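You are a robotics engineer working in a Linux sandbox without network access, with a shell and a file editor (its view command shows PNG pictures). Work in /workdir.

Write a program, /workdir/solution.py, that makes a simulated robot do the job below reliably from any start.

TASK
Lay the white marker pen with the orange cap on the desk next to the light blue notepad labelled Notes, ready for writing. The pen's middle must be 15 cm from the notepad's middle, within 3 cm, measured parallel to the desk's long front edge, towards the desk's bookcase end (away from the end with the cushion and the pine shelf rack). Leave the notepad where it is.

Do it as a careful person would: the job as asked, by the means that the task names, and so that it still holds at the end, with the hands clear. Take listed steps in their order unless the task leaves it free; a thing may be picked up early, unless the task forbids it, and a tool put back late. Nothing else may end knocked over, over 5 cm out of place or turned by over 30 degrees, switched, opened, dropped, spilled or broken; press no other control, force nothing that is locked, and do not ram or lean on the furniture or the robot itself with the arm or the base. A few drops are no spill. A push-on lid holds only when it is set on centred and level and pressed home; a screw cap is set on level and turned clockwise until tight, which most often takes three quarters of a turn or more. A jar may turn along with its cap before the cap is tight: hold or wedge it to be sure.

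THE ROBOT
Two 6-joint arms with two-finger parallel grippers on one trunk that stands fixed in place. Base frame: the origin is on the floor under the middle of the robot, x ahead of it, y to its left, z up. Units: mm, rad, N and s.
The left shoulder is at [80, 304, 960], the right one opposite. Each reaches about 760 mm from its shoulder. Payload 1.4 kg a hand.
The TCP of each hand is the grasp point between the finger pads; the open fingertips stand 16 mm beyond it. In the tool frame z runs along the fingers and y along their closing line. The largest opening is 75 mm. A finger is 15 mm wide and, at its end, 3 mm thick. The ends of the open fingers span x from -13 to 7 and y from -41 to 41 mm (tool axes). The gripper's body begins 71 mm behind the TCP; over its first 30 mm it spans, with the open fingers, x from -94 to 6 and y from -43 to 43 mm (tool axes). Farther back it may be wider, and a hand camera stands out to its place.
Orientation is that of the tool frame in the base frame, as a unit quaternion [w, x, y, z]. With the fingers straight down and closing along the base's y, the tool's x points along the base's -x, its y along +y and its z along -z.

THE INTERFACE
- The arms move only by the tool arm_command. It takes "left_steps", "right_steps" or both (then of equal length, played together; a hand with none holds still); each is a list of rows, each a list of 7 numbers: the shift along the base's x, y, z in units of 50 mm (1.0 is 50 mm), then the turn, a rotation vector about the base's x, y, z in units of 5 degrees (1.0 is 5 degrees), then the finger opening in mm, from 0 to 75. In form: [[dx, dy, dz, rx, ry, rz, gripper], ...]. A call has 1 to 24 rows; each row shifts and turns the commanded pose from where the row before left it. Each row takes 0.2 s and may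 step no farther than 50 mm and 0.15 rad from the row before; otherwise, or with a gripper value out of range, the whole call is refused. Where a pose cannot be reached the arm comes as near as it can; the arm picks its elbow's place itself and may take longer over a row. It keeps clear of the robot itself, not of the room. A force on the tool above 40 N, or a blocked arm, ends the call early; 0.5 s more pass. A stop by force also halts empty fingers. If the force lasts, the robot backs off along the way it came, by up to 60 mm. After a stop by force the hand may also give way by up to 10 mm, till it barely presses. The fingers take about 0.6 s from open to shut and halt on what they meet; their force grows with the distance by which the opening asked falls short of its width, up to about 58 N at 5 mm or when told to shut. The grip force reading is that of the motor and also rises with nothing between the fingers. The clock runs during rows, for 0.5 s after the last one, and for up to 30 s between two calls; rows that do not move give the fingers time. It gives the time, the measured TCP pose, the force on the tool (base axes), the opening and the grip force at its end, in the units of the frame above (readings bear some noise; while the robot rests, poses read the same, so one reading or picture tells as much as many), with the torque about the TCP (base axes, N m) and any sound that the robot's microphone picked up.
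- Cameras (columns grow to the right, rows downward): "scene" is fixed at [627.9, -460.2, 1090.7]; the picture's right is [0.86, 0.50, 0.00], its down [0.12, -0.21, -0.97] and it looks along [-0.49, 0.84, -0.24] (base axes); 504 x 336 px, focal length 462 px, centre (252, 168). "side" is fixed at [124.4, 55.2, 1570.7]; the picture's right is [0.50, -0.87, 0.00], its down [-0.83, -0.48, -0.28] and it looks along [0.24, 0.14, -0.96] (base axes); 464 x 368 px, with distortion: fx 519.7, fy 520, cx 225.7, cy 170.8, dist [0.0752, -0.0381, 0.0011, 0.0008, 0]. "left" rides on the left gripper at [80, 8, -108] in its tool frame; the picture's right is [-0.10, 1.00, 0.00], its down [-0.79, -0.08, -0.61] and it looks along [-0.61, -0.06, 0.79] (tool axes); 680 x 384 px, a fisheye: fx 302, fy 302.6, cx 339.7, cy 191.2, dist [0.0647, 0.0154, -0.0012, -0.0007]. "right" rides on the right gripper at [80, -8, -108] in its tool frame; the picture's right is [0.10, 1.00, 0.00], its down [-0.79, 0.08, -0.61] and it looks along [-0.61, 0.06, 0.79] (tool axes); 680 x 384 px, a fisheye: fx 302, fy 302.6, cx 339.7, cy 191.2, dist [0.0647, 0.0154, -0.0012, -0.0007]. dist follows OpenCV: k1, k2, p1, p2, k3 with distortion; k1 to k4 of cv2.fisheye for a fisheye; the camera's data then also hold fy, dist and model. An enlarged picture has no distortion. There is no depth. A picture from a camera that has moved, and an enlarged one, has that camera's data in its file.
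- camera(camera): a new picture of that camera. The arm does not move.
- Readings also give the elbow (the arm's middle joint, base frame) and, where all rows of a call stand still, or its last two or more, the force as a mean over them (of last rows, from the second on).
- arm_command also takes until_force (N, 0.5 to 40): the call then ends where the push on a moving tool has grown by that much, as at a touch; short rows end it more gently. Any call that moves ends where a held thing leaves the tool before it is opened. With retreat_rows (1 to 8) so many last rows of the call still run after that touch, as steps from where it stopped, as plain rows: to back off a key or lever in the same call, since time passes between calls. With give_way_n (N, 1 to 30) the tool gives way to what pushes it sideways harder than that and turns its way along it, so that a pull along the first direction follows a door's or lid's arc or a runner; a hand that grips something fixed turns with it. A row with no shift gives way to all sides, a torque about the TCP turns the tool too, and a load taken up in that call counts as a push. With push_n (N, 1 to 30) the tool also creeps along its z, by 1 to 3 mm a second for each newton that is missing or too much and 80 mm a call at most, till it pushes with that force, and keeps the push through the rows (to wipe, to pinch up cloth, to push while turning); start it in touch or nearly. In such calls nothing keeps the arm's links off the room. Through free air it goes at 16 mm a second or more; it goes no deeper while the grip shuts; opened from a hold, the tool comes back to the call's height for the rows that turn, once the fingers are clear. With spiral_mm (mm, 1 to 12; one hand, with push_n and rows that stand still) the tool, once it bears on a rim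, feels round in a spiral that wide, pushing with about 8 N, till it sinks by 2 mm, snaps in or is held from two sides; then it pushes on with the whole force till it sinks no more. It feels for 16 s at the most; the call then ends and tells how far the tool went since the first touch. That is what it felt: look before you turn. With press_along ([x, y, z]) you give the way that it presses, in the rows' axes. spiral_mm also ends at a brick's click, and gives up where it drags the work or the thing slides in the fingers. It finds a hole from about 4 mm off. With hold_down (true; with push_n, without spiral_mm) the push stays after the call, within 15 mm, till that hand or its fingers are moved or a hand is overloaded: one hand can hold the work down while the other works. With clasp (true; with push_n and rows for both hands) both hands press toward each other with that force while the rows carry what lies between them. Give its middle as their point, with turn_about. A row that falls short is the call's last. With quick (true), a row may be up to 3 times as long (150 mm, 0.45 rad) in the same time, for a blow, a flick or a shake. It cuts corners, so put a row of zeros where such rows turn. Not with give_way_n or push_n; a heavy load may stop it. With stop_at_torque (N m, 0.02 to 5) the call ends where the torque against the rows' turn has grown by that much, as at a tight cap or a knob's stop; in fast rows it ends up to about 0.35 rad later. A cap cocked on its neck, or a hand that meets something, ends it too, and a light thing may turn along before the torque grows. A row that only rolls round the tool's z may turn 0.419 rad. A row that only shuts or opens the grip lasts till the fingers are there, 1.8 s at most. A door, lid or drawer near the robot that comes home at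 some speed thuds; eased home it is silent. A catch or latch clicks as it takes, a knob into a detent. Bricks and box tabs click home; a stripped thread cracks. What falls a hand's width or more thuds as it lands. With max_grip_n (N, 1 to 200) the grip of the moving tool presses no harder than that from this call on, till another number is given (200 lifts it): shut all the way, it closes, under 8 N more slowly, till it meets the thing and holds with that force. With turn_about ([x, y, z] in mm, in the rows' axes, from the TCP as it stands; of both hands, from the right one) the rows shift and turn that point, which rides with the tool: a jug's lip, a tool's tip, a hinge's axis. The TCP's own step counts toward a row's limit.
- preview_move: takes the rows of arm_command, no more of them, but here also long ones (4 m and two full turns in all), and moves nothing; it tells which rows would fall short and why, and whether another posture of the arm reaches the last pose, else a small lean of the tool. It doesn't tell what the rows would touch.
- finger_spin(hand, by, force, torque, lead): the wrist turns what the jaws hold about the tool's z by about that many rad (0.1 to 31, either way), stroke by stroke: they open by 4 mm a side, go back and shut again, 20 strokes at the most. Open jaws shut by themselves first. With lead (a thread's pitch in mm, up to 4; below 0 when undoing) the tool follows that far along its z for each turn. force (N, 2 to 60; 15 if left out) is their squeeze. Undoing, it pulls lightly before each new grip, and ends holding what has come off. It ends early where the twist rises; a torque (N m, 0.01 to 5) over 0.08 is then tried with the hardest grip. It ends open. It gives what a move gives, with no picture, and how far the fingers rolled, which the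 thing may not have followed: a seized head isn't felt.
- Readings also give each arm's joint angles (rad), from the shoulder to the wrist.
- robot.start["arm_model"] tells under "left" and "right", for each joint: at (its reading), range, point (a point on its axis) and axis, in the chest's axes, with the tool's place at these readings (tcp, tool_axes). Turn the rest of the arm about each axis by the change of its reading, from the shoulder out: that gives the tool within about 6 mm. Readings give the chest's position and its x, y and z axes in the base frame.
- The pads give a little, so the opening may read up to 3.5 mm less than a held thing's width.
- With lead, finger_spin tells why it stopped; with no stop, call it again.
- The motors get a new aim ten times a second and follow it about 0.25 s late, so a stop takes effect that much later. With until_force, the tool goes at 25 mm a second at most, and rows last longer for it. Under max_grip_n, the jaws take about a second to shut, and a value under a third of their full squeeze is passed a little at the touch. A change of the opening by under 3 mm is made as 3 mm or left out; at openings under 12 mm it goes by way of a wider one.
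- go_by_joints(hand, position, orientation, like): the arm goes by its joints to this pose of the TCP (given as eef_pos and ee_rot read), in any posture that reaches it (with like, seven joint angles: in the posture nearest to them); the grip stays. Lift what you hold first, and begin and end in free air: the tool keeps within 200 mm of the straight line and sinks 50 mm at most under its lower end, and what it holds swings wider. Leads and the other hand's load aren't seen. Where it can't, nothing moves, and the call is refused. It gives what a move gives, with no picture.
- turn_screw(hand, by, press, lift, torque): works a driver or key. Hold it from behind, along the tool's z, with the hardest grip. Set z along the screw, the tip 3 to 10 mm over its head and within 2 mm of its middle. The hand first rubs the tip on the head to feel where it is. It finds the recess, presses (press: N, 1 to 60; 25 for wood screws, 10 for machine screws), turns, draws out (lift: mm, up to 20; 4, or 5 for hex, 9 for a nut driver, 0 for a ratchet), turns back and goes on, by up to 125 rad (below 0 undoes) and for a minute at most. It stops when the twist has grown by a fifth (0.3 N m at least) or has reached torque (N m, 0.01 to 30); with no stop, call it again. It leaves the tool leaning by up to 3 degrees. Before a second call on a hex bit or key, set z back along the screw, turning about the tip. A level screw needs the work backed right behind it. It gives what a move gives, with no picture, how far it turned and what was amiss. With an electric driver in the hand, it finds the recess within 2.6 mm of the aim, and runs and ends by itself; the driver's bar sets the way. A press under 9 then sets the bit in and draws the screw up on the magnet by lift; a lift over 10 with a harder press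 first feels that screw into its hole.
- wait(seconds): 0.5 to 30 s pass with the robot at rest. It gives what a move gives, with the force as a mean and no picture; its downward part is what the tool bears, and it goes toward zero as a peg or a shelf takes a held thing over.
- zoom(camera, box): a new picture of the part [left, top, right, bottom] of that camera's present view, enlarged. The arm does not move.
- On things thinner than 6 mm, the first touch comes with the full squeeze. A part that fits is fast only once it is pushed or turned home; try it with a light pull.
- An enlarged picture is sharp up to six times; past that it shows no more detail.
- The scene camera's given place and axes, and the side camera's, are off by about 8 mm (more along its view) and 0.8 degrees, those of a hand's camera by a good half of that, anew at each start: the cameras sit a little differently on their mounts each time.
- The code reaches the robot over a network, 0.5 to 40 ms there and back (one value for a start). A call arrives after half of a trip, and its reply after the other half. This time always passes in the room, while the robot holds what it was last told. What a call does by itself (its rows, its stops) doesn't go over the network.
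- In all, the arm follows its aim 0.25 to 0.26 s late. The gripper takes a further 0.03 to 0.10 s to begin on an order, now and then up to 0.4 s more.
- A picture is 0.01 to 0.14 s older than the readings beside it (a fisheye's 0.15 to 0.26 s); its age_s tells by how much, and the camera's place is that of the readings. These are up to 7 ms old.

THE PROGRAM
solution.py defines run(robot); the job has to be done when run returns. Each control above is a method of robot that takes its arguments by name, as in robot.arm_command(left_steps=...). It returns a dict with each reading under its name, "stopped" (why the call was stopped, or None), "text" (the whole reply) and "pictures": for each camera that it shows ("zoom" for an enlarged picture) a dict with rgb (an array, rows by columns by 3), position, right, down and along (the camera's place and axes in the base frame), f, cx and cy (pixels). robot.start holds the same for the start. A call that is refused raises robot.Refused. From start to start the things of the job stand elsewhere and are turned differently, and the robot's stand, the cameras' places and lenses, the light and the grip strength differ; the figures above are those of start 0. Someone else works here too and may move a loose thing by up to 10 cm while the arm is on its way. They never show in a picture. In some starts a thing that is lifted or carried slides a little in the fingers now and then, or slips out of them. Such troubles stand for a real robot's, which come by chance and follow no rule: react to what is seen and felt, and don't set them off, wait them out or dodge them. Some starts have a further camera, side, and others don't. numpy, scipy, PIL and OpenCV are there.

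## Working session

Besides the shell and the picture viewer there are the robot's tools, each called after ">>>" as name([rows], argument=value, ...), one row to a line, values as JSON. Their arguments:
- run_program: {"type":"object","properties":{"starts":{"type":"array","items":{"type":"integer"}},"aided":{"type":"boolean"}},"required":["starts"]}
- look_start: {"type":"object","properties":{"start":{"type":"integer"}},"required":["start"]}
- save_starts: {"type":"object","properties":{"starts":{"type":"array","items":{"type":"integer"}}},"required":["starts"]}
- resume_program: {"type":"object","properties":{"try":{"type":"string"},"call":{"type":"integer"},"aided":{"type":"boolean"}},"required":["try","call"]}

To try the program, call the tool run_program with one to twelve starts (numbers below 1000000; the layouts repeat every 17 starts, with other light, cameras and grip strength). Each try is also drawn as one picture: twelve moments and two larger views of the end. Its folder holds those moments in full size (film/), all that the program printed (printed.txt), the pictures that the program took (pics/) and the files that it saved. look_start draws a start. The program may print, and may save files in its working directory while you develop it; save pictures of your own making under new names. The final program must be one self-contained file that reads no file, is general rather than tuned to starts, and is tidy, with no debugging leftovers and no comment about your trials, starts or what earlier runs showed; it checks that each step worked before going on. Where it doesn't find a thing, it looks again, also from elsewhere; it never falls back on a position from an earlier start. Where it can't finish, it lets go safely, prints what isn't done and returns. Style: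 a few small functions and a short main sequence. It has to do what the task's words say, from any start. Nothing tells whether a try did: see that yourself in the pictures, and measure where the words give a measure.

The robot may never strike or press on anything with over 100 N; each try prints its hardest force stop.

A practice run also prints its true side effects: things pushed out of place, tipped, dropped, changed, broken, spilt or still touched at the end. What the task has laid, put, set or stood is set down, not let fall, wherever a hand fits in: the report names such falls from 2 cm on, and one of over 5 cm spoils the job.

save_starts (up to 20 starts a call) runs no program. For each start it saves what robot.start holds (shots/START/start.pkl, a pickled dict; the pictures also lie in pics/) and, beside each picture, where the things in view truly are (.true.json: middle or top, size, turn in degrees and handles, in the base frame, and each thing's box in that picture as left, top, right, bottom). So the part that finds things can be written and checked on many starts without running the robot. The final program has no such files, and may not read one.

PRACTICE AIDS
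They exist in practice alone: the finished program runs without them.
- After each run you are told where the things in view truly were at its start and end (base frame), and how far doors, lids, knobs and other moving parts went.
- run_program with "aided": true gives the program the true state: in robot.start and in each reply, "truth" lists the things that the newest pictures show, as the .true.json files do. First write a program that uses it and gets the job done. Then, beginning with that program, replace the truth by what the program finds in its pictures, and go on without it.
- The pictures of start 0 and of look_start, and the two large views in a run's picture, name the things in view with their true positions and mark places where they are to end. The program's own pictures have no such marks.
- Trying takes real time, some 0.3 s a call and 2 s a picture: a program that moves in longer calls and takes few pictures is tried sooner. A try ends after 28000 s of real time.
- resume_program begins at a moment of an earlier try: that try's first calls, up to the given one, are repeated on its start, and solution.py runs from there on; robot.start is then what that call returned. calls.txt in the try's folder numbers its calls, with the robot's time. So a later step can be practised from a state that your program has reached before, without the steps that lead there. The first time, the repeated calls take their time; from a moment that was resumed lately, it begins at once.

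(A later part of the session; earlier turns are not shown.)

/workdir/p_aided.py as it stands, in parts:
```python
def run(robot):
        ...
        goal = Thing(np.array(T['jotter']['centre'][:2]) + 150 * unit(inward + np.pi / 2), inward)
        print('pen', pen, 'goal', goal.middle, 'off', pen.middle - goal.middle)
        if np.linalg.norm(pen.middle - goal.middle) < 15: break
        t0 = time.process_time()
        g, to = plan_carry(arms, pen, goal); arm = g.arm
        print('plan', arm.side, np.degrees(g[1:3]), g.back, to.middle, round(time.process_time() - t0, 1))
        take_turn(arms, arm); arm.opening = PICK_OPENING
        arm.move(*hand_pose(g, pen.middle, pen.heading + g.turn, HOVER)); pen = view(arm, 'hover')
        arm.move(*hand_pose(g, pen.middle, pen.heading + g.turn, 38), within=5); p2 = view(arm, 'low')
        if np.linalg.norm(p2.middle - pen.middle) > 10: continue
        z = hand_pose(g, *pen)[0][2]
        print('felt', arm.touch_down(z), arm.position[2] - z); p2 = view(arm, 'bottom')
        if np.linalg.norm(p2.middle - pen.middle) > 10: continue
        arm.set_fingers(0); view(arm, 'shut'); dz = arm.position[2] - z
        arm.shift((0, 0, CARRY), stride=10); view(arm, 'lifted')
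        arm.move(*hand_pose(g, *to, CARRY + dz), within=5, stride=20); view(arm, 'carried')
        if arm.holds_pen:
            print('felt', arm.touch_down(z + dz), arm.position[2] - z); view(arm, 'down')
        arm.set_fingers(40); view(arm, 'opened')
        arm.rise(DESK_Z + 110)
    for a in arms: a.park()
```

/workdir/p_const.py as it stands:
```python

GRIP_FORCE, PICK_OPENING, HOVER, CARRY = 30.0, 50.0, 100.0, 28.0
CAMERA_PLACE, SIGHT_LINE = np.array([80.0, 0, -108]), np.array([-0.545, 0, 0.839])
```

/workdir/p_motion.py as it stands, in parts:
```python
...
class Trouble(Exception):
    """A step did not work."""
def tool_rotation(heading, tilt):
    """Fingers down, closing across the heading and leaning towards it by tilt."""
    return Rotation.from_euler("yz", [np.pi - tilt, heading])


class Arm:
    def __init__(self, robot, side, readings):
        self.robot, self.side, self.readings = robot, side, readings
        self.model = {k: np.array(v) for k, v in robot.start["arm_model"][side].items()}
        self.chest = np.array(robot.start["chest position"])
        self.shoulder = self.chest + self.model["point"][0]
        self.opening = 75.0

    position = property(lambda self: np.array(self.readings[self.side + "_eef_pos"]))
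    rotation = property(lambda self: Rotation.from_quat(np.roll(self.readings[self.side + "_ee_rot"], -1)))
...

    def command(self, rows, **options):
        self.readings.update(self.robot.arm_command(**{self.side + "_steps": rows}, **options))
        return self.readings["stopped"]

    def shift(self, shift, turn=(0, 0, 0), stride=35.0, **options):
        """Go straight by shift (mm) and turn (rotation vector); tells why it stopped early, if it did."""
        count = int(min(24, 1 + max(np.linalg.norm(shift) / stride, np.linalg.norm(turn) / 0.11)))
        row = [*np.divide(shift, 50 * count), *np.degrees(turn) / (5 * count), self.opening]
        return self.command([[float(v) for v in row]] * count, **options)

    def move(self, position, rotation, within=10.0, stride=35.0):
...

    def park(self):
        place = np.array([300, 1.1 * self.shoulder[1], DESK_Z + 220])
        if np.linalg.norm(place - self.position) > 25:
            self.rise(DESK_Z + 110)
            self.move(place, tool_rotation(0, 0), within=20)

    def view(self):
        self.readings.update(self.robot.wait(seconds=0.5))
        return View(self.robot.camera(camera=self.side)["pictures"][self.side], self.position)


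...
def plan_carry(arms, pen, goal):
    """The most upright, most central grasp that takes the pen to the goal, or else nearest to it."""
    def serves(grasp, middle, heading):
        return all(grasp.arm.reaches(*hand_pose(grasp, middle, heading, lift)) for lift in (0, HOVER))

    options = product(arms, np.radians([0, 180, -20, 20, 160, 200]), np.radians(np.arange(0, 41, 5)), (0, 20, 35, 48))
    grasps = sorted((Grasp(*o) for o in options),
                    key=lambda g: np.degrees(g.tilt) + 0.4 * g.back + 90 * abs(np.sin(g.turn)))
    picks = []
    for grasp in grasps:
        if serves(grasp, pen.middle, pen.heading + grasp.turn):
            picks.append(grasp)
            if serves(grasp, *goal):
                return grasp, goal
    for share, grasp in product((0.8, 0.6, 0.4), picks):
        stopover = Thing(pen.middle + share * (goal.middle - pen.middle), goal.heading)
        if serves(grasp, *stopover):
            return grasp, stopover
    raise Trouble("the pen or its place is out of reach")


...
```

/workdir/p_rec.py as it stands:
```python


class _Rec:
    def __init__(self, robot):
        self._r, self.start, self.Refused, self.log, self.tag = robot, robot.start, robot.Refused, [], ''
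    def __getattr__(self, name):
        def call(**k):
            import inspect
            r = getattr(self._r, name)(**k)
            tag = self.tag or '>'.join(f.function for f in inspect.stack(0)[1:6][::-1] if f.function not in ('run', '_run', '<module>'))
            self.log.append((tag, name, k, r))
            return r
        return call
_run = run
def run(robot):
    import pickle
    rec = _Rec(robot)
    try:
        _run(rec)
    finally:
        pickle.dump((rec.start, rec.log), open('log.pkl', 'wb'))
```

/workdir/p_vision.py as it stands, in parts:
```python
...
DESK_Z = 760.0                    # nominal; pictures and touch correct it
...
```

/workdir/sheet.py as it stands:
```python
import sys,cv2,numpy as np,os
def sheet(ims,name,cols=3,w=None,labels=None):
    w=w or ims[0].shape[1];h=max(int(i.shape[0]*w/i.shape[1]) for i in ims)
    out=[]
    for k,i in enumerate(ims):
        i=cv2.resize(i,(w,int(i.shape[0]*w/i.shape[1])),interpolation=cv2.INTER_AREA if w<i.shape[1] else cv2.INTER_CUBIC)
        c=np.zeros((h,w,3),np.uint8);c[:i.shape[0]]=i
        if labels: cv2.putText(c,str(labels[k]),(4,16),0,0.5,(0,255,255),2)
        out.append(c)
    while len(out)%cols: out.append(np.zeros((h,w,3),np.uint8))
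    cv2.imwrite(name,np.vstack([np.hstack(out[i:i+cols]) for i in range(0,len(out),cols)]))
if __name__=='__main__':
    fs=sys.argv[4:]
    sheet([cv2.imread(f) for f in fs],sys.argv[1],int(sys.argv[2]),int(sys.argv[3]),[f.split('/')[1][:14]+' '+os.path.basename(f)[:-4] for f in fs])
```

```bash
cd /workdir; cat > p_exp.py <<'E'


def run(robot):
    np.set_printoptions(suppress=True, precision=1, legacy='1.25')
    readings = dict(robot.start)
    arms = [Arm(robot, side, readings) for side in ("left", "right")]
    arms[0].park(); arm = arms[1]; arm.opening = 45.0
    def st(tag):
        t = [l[:150] for l in readings['text'].split('\n') if not l.startswith(('left_', 'right_', 'chest', 'clock')) and 'allow a turn' not in l]
        print(tag, readings['clock'], arm.position, readings['right_wrist_force'], readings['right_torque'], t)
    for xy, tilt in (((570, -70), 30), ((490, 20), 15)):
        R = tool_rotation(np.radians(35), np.radians(tilt))
        arm.move(np.array([*xy, 860.]), R); arm.move(np.array([*xy, 800.]), R); st('start')
        for i in range(9):
            arm.shift((0, 0, -5)); st(f'step{i}')
        arm.shift((0, 0, 50)); arm.move(np.array([*xy, 800.]), R); st('start')
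        arm.command([[0, 0, 0, 0, 0, 0, 45.]] * 12, push_n=4, press_along=[0, 0, -1]); st('push')
        arm.shift((0, 0, 0)); st('still')
        arm.shift((0, 0, 30)); st('up30')
        arm.shift((0, 0, -50), stride=6, until_force=16); st('until16')
        arm.shift((0, 0, 30)); st('up30')
    for tilt in (40, 45, 50, 55):
        R = tool_rotation(np.radians(60), np.radians(tilt))
        arm.move(np.array([560, 110, 850.]), R); arm.move(np.array([560, 110, 815.]), R)
        arm.command([[0, 0, 0, 0, 0, 0, 45.]] * 18, push_n=4, press_along=[0, 0, -1]); st(f'push{tilt}')
        robot.camera(camera='scene')
        arm.shift((0, 0, 50))
E
cat p_vision.py p_const.py p_motion.py p_exp.py p_rec.py > solution.py
```

```text
(no output)
```

>>> run_program(starts=[7], aided=true)

```text
start 7: the program ran to its end; ended at 75 s after 65 calls; force stops 0; side effects: none; picture: runs/005_start7/film.png
truly, at the start (base frame, mm): marker middle [683.0, -4.0, 768.0], turned -45.0 degrees; white desk wing top [742.0, 35.0, 760.0], turned -45.0 degrees; blunt pencil middle [344.0, 342.0, 764.0], turned 46.0 degrees; blunt pencil middle [359.0, 356.0, 764.0], turned 46.0 degrees; blunt pencil middle [373.0, 370.0, 764.0], turned 45.0 degrees; desk stamp drawer middle [477.0, 146.0, 650.0], slid to 0.0 (shut 0.0, open 360.0); adder equals key middle [519.0, 385.0, 795.0], slid to -0.0 (shut 0.0, open 3.0); adder plus key middle [541.0, 364.0, 795.0], slid to -0.0 (shut 0.0, open 3.0); adder zero key middle [498.0, 406.0, 795.0], slid to -0.0 (shut 0.0, open 3.0); adder clear key middle [477.0, 427.0, 795.0], slid to -0.0 (shut 0.0, open 3.0)
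truly, at the end (base frame, mm): marker middle [691.0, 52.0, 768.0], turned -45.0 degrees; white desk wing top [742.0, 35.0, 760.0], turned -45.0 degrees; tare key middle [678.0, 204.0, 789.0], slid to -0.0 (shut 0.0, open 3.0); desk stamp drawer middle [477.0, 146.0, 650.0], slid to 0.0 (shut 0.0, open 360.0); letter scale switch middle [592.0, 285.0, 793.0], slid to 0.0 (shut 0.0, open 14.0); blunt pencil middle [344.0, 342.0, 764.0], turned 46.0 degrees; blunt pencil middle [359.0, 356.0, 764.0], turned 46.0 degrees; blunt pencil middle [373.0, 370.0, 764.0], turned 45.0 degrees; letter scale middle [701.0, 305.0, 787.0], turned -45.0 degrees; adder plus key middle [541.0, 364.0, 795.0], slid to -0.0 (shut 0.0, open 3.0); adder clear key middle [477.0, 427.0, 795.0], slid to -0.0 (shut 0.0, open 3.0); adder zero key middle [498.0, 406.0, 795.0], slid to -0.0 (shut 0.0, open 3.0); adder equals key middle [519.0, 385.0, 795.0], slid to -0.0 (shut 0.0, open 3.0); hole punch lever middle [824.0, 160.0, 826.0], turned to -0.0 degrees (shut 0.0, open 20.0); hole punch middle [822.0, 157.0, 785.0], turned -45.0 degrees; adder one key middle [498.0, 449.0, 801.0], slid to -0.0 (shut 0.0, open 3.0)
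truly, parts that move: desk stamp drawer slides from 0 (shut) to 360 (open) mm: 0 at the start, 0 to 0 on the way, 0 at the end; adder equals key slides from 0 (shut) to 3 (open) mm: -0 at the start, -0 to -0 on the way, -0 at the end; adder plus key slides from 0 (shut) to 3 (open) mm: -0 at the start, -0 to -0 on the way, -0 at the end; adder zero key slides from 0 (shut) to 3 (open) mm: -0 at the start, -0 to -0 on the way, -0 at the end; adder clear key slides from 0 (shut) to 3 (open) mm: -0 at the start, -0 to -0 on the way, -0 at the end; adder one key slides from 0 (shut) to 3 (open) mm: -0 at the start, -0 to -0 on the way, -0 at the end; adder two key slides from 0 (shut) to 3 (open) mm: -0 at the start, -0 to -0 on the way, -0 at the end; adder three key slides from 0 (shut) to 3 (open) mm: -0 at the start, -0 to -0 on the way, -0 at the end
4.8 -69.1 800.1] [0.1, 0.4, 2.3] [-0.06, 0.04, -0.04] []
step1 7.1 [574.1 -69.2 795.1] [-4.3, -1.9, 1.8] [-0.01, 0.02, -0.07] []
step2 7.9 [573.8 -68.9 791.1] [0.8, 0.1, 2.0] [-0.07, 0.07, -0.01] []
step3 8.6 [573.9 -68.5 784.6] [-1.4, -0.3, 1.2] [-0.04, 0.07, -0.04] []
step4 9.3 [573.4 -69.3 779.8] [-0.4, 0.4, 2.4] [-0.03, 0.06, -0.04] []
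step5 10.1 [573.5 -69.  774.6] [-1.3, -1.0, 1.8] [-0.06, 0.08, -0.06] []
step6 10.8 [573.9 -69.6 773.8] [-7.4, -2.4, 3.8] [-0.04, 0.1, -0.09] []
step7 11.5 [574.  -69.8 773.5] [-5.4, -1.0, 5.9] [0.02, 0.16, -0.05] []
step8 12.3 [573.9 -68.8 773.3] [-2.4, -1.0, 7.6] [0.04, 0.18, 0.0] []
start 14.1 [572.6 -69.  803.7] [-7.5, -2.1, -1.3] [0.06, -0.09, -0.02] []
push 17.1 [577.5 -66.  786.9] [-5.4, -2.4, 2.0] [-0.04, 0.09, 0.0] []
still 17.8 [577.9 -66.8 787.1] [-1.4, -1.0, 1.9] [-0.05, 0.05, -0.02] []
up30 18.5 [569.2 -70.8 792.6] [-0.9, -0.3, -3.0] [-0.01, -0.05, -0.01] []
until16 21.1 [578.4 -66.8 773.4] [-6.9, -3.0, 5.5] [0.08, -0.06, 0.03] []
up30 21.8 [573.5 -69.  775.3] [4.8, 1.8, -3.8] [0.04, -0.1, -0.03] []
start 25.1 [490.4  19.  794.8] [4.3, 2.6, -1.2] [-0.02, 0.01, -0.05] []
step0 25.8 [488.9  18.9 789.8] [-3.9, -4.5, -0.3] [0.08, 0.01, 0.02] []
step1 26.7 [489.4  19.6 787. ] [10.7, 7.1, -1.2] [-0.04, 0.1, 0.01] []
step2 27.4 [490.   20.5 784.8] [7.9, 6.6, -0.5] [-0.03, 0.07, 0.01] []
step3 28.1 [490.3  21.1 783.8] [-1.6, -1.5, 0.3] [0.0, 0.09, -0.02] []
step4 28.9 [491.3  21.8 780.8] [2.8, 2.3, 1.3] [0.0, 0.06, 0.05] []
step5 29.6 [491.9  22.6 778. ] [-1.8, -1.7, 3.0] [0.02, 0.04, 0.01] []
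step6 30.4 [492.2  22.  777.8] [-6.6, -4.8, 4.2] [-0.04, -0.01, -0.04] []
step7 31.2 [491.6  22.5 777.5] [-3.0, -3.4, 5.7] [-0.08, 0.04, 0.0] []
step8 31.9 [491.6  22.5 777.5] [-1.1, -1.7, 6.5] [-0.13, 0.05, -0.04] []
start 33.8 [491.8  22.  805.8] [12.7, 8.6, -1.7] [-0.06, 0.09, -0.01] []
push 36.7 [495.   24.6 784.9] [1.9, 1.1, 1.2] [0.0, 0.06, 0.03] []
still 37.4 [494.9  24.6 784.7] [-1.5, -1.3, 1.4] [-0.01, 0.04, -0.04] []
up30 38.2 [488.5  19.5 793.1] [-4.0, -2.5, -2.8] [0.03, -0.06, 0.0] []
until16 40.7 [495.1  25.3 777.1] [-3.7, -3.5, 5.4] [-0.08, 0.0, -0.02] []
up30 41.4 [490.9  22.3 782.5] [-6.4, -4.9, -0.8] [0.05, -0.04, 0.01] []
push40 50.1 [559.5 112.6 775.4] [-0.2, 0.6, 5.5] [-0.05, 0.13, 0.02] []
push45 57.0 [562.3 111.  776.3] [-1.1, -1.1, 2.2] [-0.09, 0.02, 0.02] []
push50 65.4 [560.2 111.3 771.9] [-5.6, -4.0, 4.4] [-0.08, 0.07, 0.05] []
push55 73.9 [557.5 108.  772.1] [-6.6, -4.2, 5.1] [-0.58, 0.28, -0.13] []
```

```bash
cd /workdir; head -32 $(ls -d runs/*_start7 | tail -1)/printed.txt | cut -c1-200
```

```text
start 5.7 [575.3 -69.  806.6] [-3.1, -0.1, 2.5] [-0.03, 0.12, -0.09] []
step0 6.4 [574.8 -69.1 800.1] [0.1, 0.4, 2.3] [-0.06, 0.04, -0.04] []
step1 7.1 [574.1 -69.2 795.1] [-4.3, -1.9, 1.8] [-0.01, 0.02, -0.07] []
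step2 7.9 [573.8 -68.9 791.1] [0.8, 0.1, 2.0] [-0.07, 0.07, -0.01] []
step3 8.6 [573.9 -68.5 784.6] [-1.4, -0.3, 1.2] [-0.04, 0.07, -0.04] []
step4 9.3 [573.4 -69.3 779.8] [-0.4, 0.4, 2.4] [-0.03, 0.06, -0.04] []
step5 10.1 [573.5 -69.  774.6] [-1.3, -1.0, 1.8] [-0.06, 0.08, -0.06] []
step6 10.8 [573.9 -69.6 773.8] [-7.4, -2.4, 3.8] [-0.04, 0.1, -0.09] []
step7 11.5 [574.  -69.8 773.5] [-5.4, -1.0, 5.9] [0.02, 0.16, -0.05] []
step8 12.3 [573.9 -68.8 773.3] [-2.4, -1.0, 7.6] [0.04, 0.18, 0.0] []
start 14.1 [572.6 -69.  803.7] [-7.5, -2.1, -1.3] [0.06, -0.09, -0.02] []
push 17.1 [577.5 -66.  786.9] [-5.4, -2.4, 2.0] [-0.04, 0.09, 0.0] []
still 17.8 [577.9 -66.8 787.1] [-1.4, -1.0, 1.9] [-0.05, 0.05, -0.02] []
up30 18.5 [569.2 -70.8 792.6] [-0.9, -0.3, -3.0] [-0.01, -0.05, -0.01] []
until16 21.1 [578.4 -66.8 773.4] [-6.9, -3.0, 5.5] [0.08, -0.06, 0.03] []
up30 21.8 [573.5 -69.  775.3] [4.8, 1.8, -3.8] [0.04, -0.1, -0.03] []
start 25.1 [490.4  19.  794.8] [4.3, 2.6, -1.2] [-0.02, 0.01, -0.05] []
step0 25.8 [488.9  18.9 789.8] [-3.9, -4.5, -0.3] [0.08, 0.01, 0.02] []
step1 26.7 [489.4  19.6 787. ] [10.7, 7.1, -1.2] [-0.04, 0.1, 0.01] []
step2 27.4 [490.   20.5 784.8] [7.9, 6.6, -0.5] [-0.03, 0.07, 0.01] []
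step3 28.1 [490.3  21.1 783.8] [-1.6, -1.5, 0.3] [0.0, 0.09, -0.02] []
step4 28.9 [491.3  21.8 780.8] [2.8, 2.3, 1.3] [0.0, 0.06, 0.05] []
step5 29.6 [491.9  22.6 778. ] [-1.8, -1.7, 3.0] [0.02, 0.04, 0.01] []
step6 30.4 [492.2  22.  777.8] [-6.6, -4.8, 4.2] [-0.04, -0.01, -0.04] []
step7 31.2 [491.6  22.5 777.5] [-3.0, -3.4, 5.7] [-0.08, 0.04, 0.0] []
step8 31.9 [491.6  22.5 777.5] [-1.1, -1.7, 6.5] [-0.13, 0.05, -0.04] []
start 33.8 [491.8  22.  805.8] [12.7, 8.6, -1.7] [-0.06, 0.09, -0.01] []
push 36.7 [495.   24.6 784.9] [1.9, 1.1, 1.2] [0.0, 0.06, 0.03] []
still 37.4 [494.9  24.6 784.7] [-1.5, -1.3, 1.4] [-0.01, 0.04, -0.04] []
up30 38.2 [488.5  19.5 793.1] [-4.0, -2.5, -2.8] [0.03, -0.06, 0.0] []
until16 40.7 [495.1  25.3 777.1] [-3.7, -3.5, 5.4] [-0.08, 0.0, -0.02] []
up30 41.4 [490.9  22.3 782.5] [-6.4, -4.9, -0.8] [0.05, -0.04, 0.01] []
```

```bash
cd /workdir; python3 -c "
import pickle
st,log=pickle.load(open('runs/005_start7/log.pkl','rb'))
last=None;prev=None
for i,(tag,n,k,r) in enumerate(log):
    m=[(x['centre'],x['yaw']) for x in r.get('truth',[]) if x['name']=='marker']
    if m!=last: print(i,r.get('clock'),m,prev,r.get('right_eef_pos'),r.get('right_wrist_force'))
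    last=m;prev=r.get('right_eef_pos',prev)
"; python3 sheet.py view/a.png 4 440 runs/005_start7/pics/0[5-9]*_scene.png; ls runs/004_start7/pics runs/004_start5/pics | grep png | tr '\n' ' '
```

```text
0 2.0 [([683.0, -4.0, 768.0], -45.0)] None [253.1, -100.9, 1013.9] [0.4, 0.9, 0.7]
14 17.1 [([691.0, 52.0, 768.0], -45.0)] [572.6, -69.0, 803.7] [577.5, -66.0, 786.9] [-5.4, -2.4, 2.0]
000_left.png 000_right.png 000_scene.png 000_side.png 004_left.png 007_right.png 010_right.png 014_right.png 019_right.png 024_right.png 028_right.png 031_right.png 036_right.png 043_right.png 046_right.png 051_right.png 000_left.png 000_right.png 000_scene.png 000_side.png 004_left.png 007_right.png 010_right.png 014_right.png 018_right.png 025_right.png 029_right.png 032_right.png 037_right.png 040_right.png 045_right.png 049_right.png 052_right.png 059_right.png 063_right.png 066_right.png 070_right.png 073_right.png 078_right.png 082_right.png 086_right.png 093_right.png 097_right.png 100_right.png 105_right.png 108_right.png 113_right.png 117_right.png 120_right.png 127_right.png 131_right.png 134_right.png 140_right.png 143_right.png 
```

View /workdir/view/a.png

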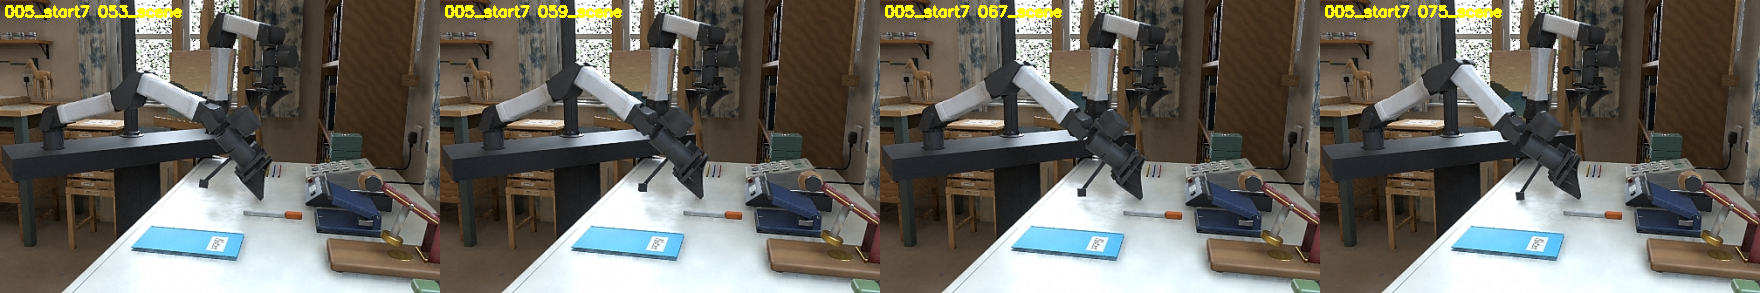

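```bash
cd /workdir; python3 sheet.py view/a.png 3 520 runs/004_start7/pics/{007,010,014,018,025}_right.png runs/004_start5/pics/{010,014,019,024,031,036,051}_right.png
```

```text
(no output)
```

View /workdir/view/a.png

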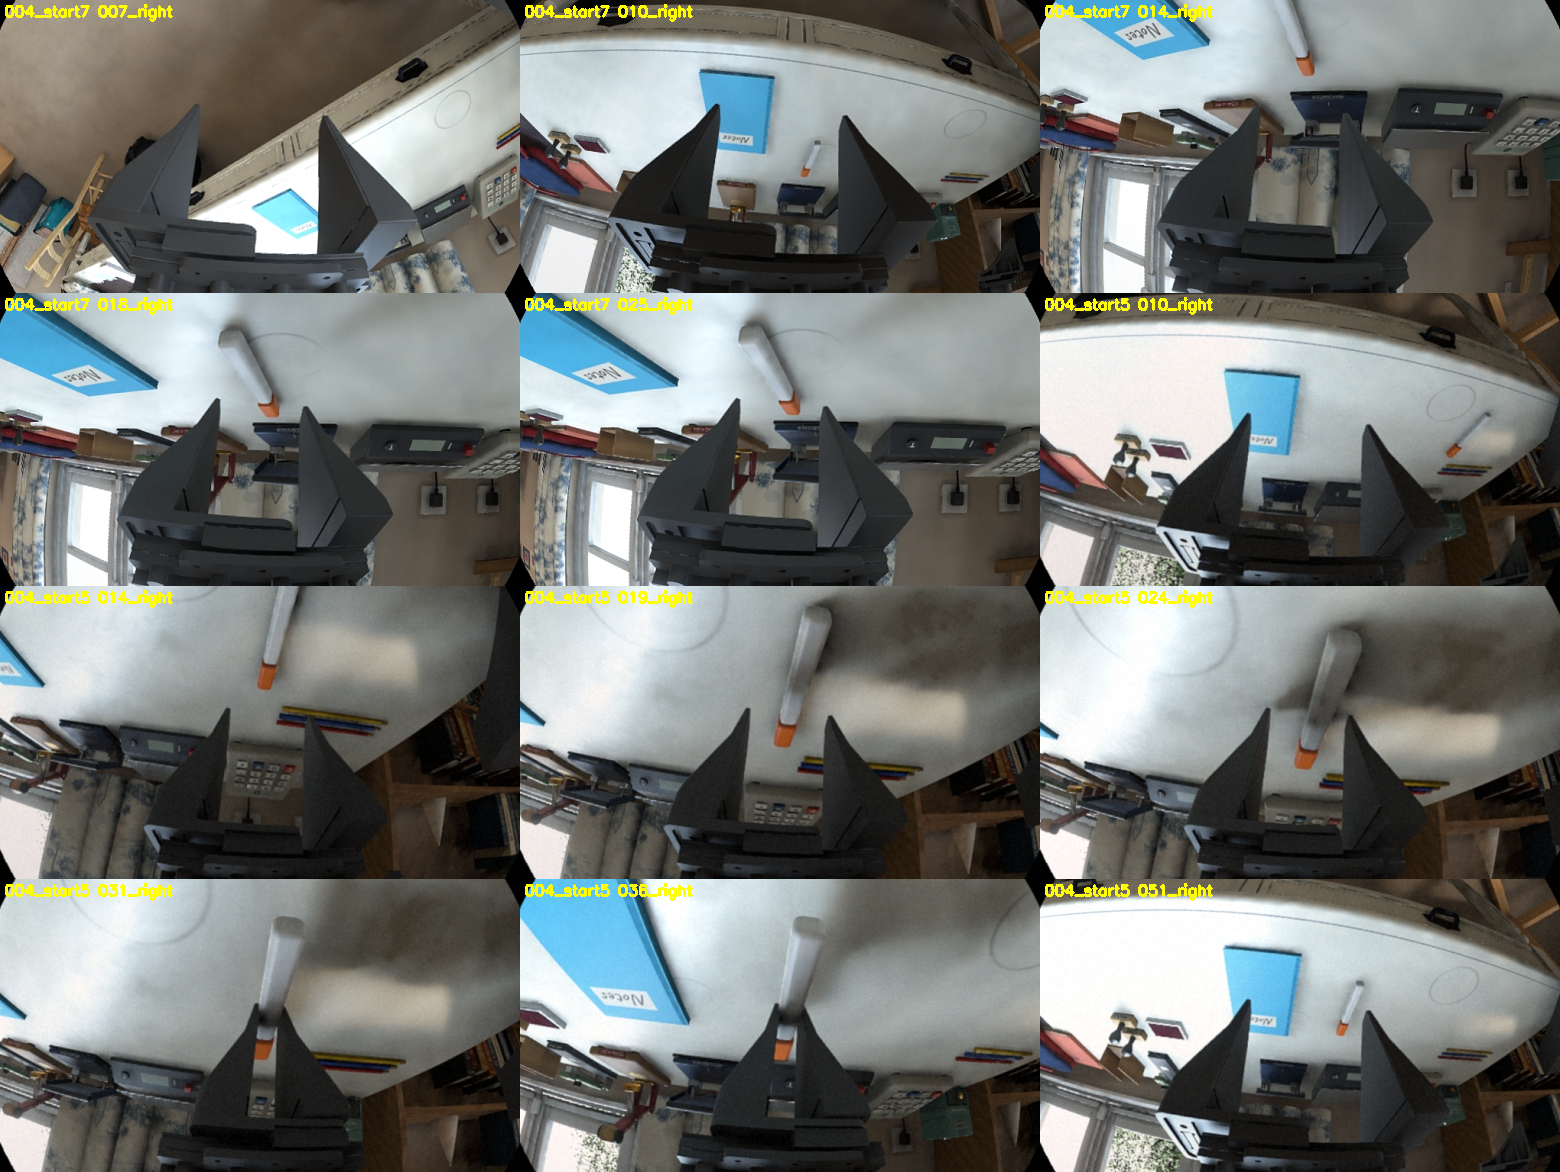

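```bash
cd /workdir; python3 - <<'E'
s=open('p_motion.py').read()
a=s.index("    def command(self, rows");b=s.index("    def park(self)")
s=s[:a]+'''    def shift(self, shift, turn=(0, 0, 0), stride=35.0):
        """Move the aim straight by shift (mm) and turn (rotation vector)."""
        count = int(min(24, 1 + max(np.linalg.norm(shift) / stride, np.linalg.norm(turn) / 0.11)))
        row = [*np.divide(shift, 50 * count), *np.degrees(turn) / (5 * count), self.opening]
        reply = self.robot.arm_command(**{self.side + "_steps": [[float(v) for v in row]] * count},
                                       max_grip_n=GRIP_FORCE)
        self.readings.update(reply)
        self.aim = self.aim[0] + shift, Rotation.from_rotvec(turn) * self.aim[1]
        if reply["stopped"] or "out of reach" in reply["text"]:
            self.aim = self.position, self.rotation
        return reply["stopped"]

    def move(self, position, rotation, within=12.0, stride=35.0):
        """Go to a pose, and make up for what the soft joints leave undone."""
        start = self.aim
        for _ in range(3):
            stopped = self.shift(position - start[0], (rotation * start[1].inv()).as_rotvec(), stride)
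            if stopped:
                raise Trouble(f"the {self.side} arm was {stopped}")
            start, miss = (self.position, self.rotation), np.linalg.norm(position - self.position)
            if miss < within and (rotation * self.rotation.inv()).magnitude() < 0.06:
                return
        if miss > within + 12:
            raise Trouble(f"the {self.side} arm fell {miss:.0f} mm short")

    def set_fingers(self, opening):
        self.opening = opening
        self.shift((0, 0, 0))

    def touch_down(self, height):
        """Sink in short steps until the tool stalls on something near this height, then ease off."""
        self.shift((0, 0, min(0, height + 4 - self.aim[0][2])), stride=8)
        stalls = 0
        while stalls < 3 and not (stalls and self.readings[self.side + "_wrist_force"][2] > 4.5):
            before = self.position[2]
            if before < height - 30:
                raise Trouble("the desk was not felt")
            self.shift((0, 0, -5))
            stalls = stalls + 1 if before - self.position[2] < 1.2 else 0
        self.shift((0, 0, max(0, self.position[2] - 4 - self.aim[0][2])))

    def rise(self, height):
        """Go up to this height, drawing in a little once clear, as an arm at full stretch must."""
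        if self.position[2] < DESK_Z + 45:
            self.shift((0, 0, DESK_Z + 60 - self.aim[0][2]), stride=15)
        if self.position[2] < height - 15:
            inward = (self.shoulder - self.position)[:2]
            self.shift([*(20 * inward / np.linalg.norm(inward)), height - self.aim[0][2]])

'''+s[b:]
s=s.replace("        self.opening = 75.0\n\n    position","        self.opening, self.aim = 75.0, (self.position, self.rotation)\n\n    position")
s=s.replace("np.radians(np.arange(0, 41, 5)), (0, 20, 35, 48))","np.radians(np.arange(0, 51, 5)), (0, 20, 35, 48))")
s=s.replace("key=lambda g: np.degrees(g.tilt) + 0.4 * g.back + 90 * abs(np.sin(g.turn)))","key=lambda g: 50 * g.tilt + 50 * g.tilt ** 3 + 0.5 * g.back + 90 * abs(np.sin(g.turn)))")
open('p_motion.py','w').write(s)
s=open('p_aided.py').read()
s=s.replace("arm.shift((0, 0, CARRY), stride=10); view(arm, 'lifted')","arm.move(arm.position + [0, 0, CARRY], arm.aim[1], within=9, stride=10)")
s=s.replace("; view(arm, 'down')","").replace("; view(arm, 'opened')","").replace("arm.set_fingers(0); view(arm, 'shut');","arm.set_fingers(0);")
s=s.replace("within=5, stride=20","within=7, stride=20").replace("38), within=5)","38), within=7)")
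open('p_aided.py','w').write(s)
s=open('p_rec.py').read()
s=s.replace("    try:\n        _run(rec)","    import contextlib\n    try:\n        with open('out.txt', 'w') as f, contextlib.redirect_stdout(f):\n            _run(rec)")
open('p_rec.py','w').write(s)
E
sed -i 's/100.0, 28.0/100.0, 30.0/' p_const.py
cat p_vision.py p_const.py p_motion.py p_aided.py p_rec.py > solution.py; python3 -c "import solution"
```

```text
(no output)
```

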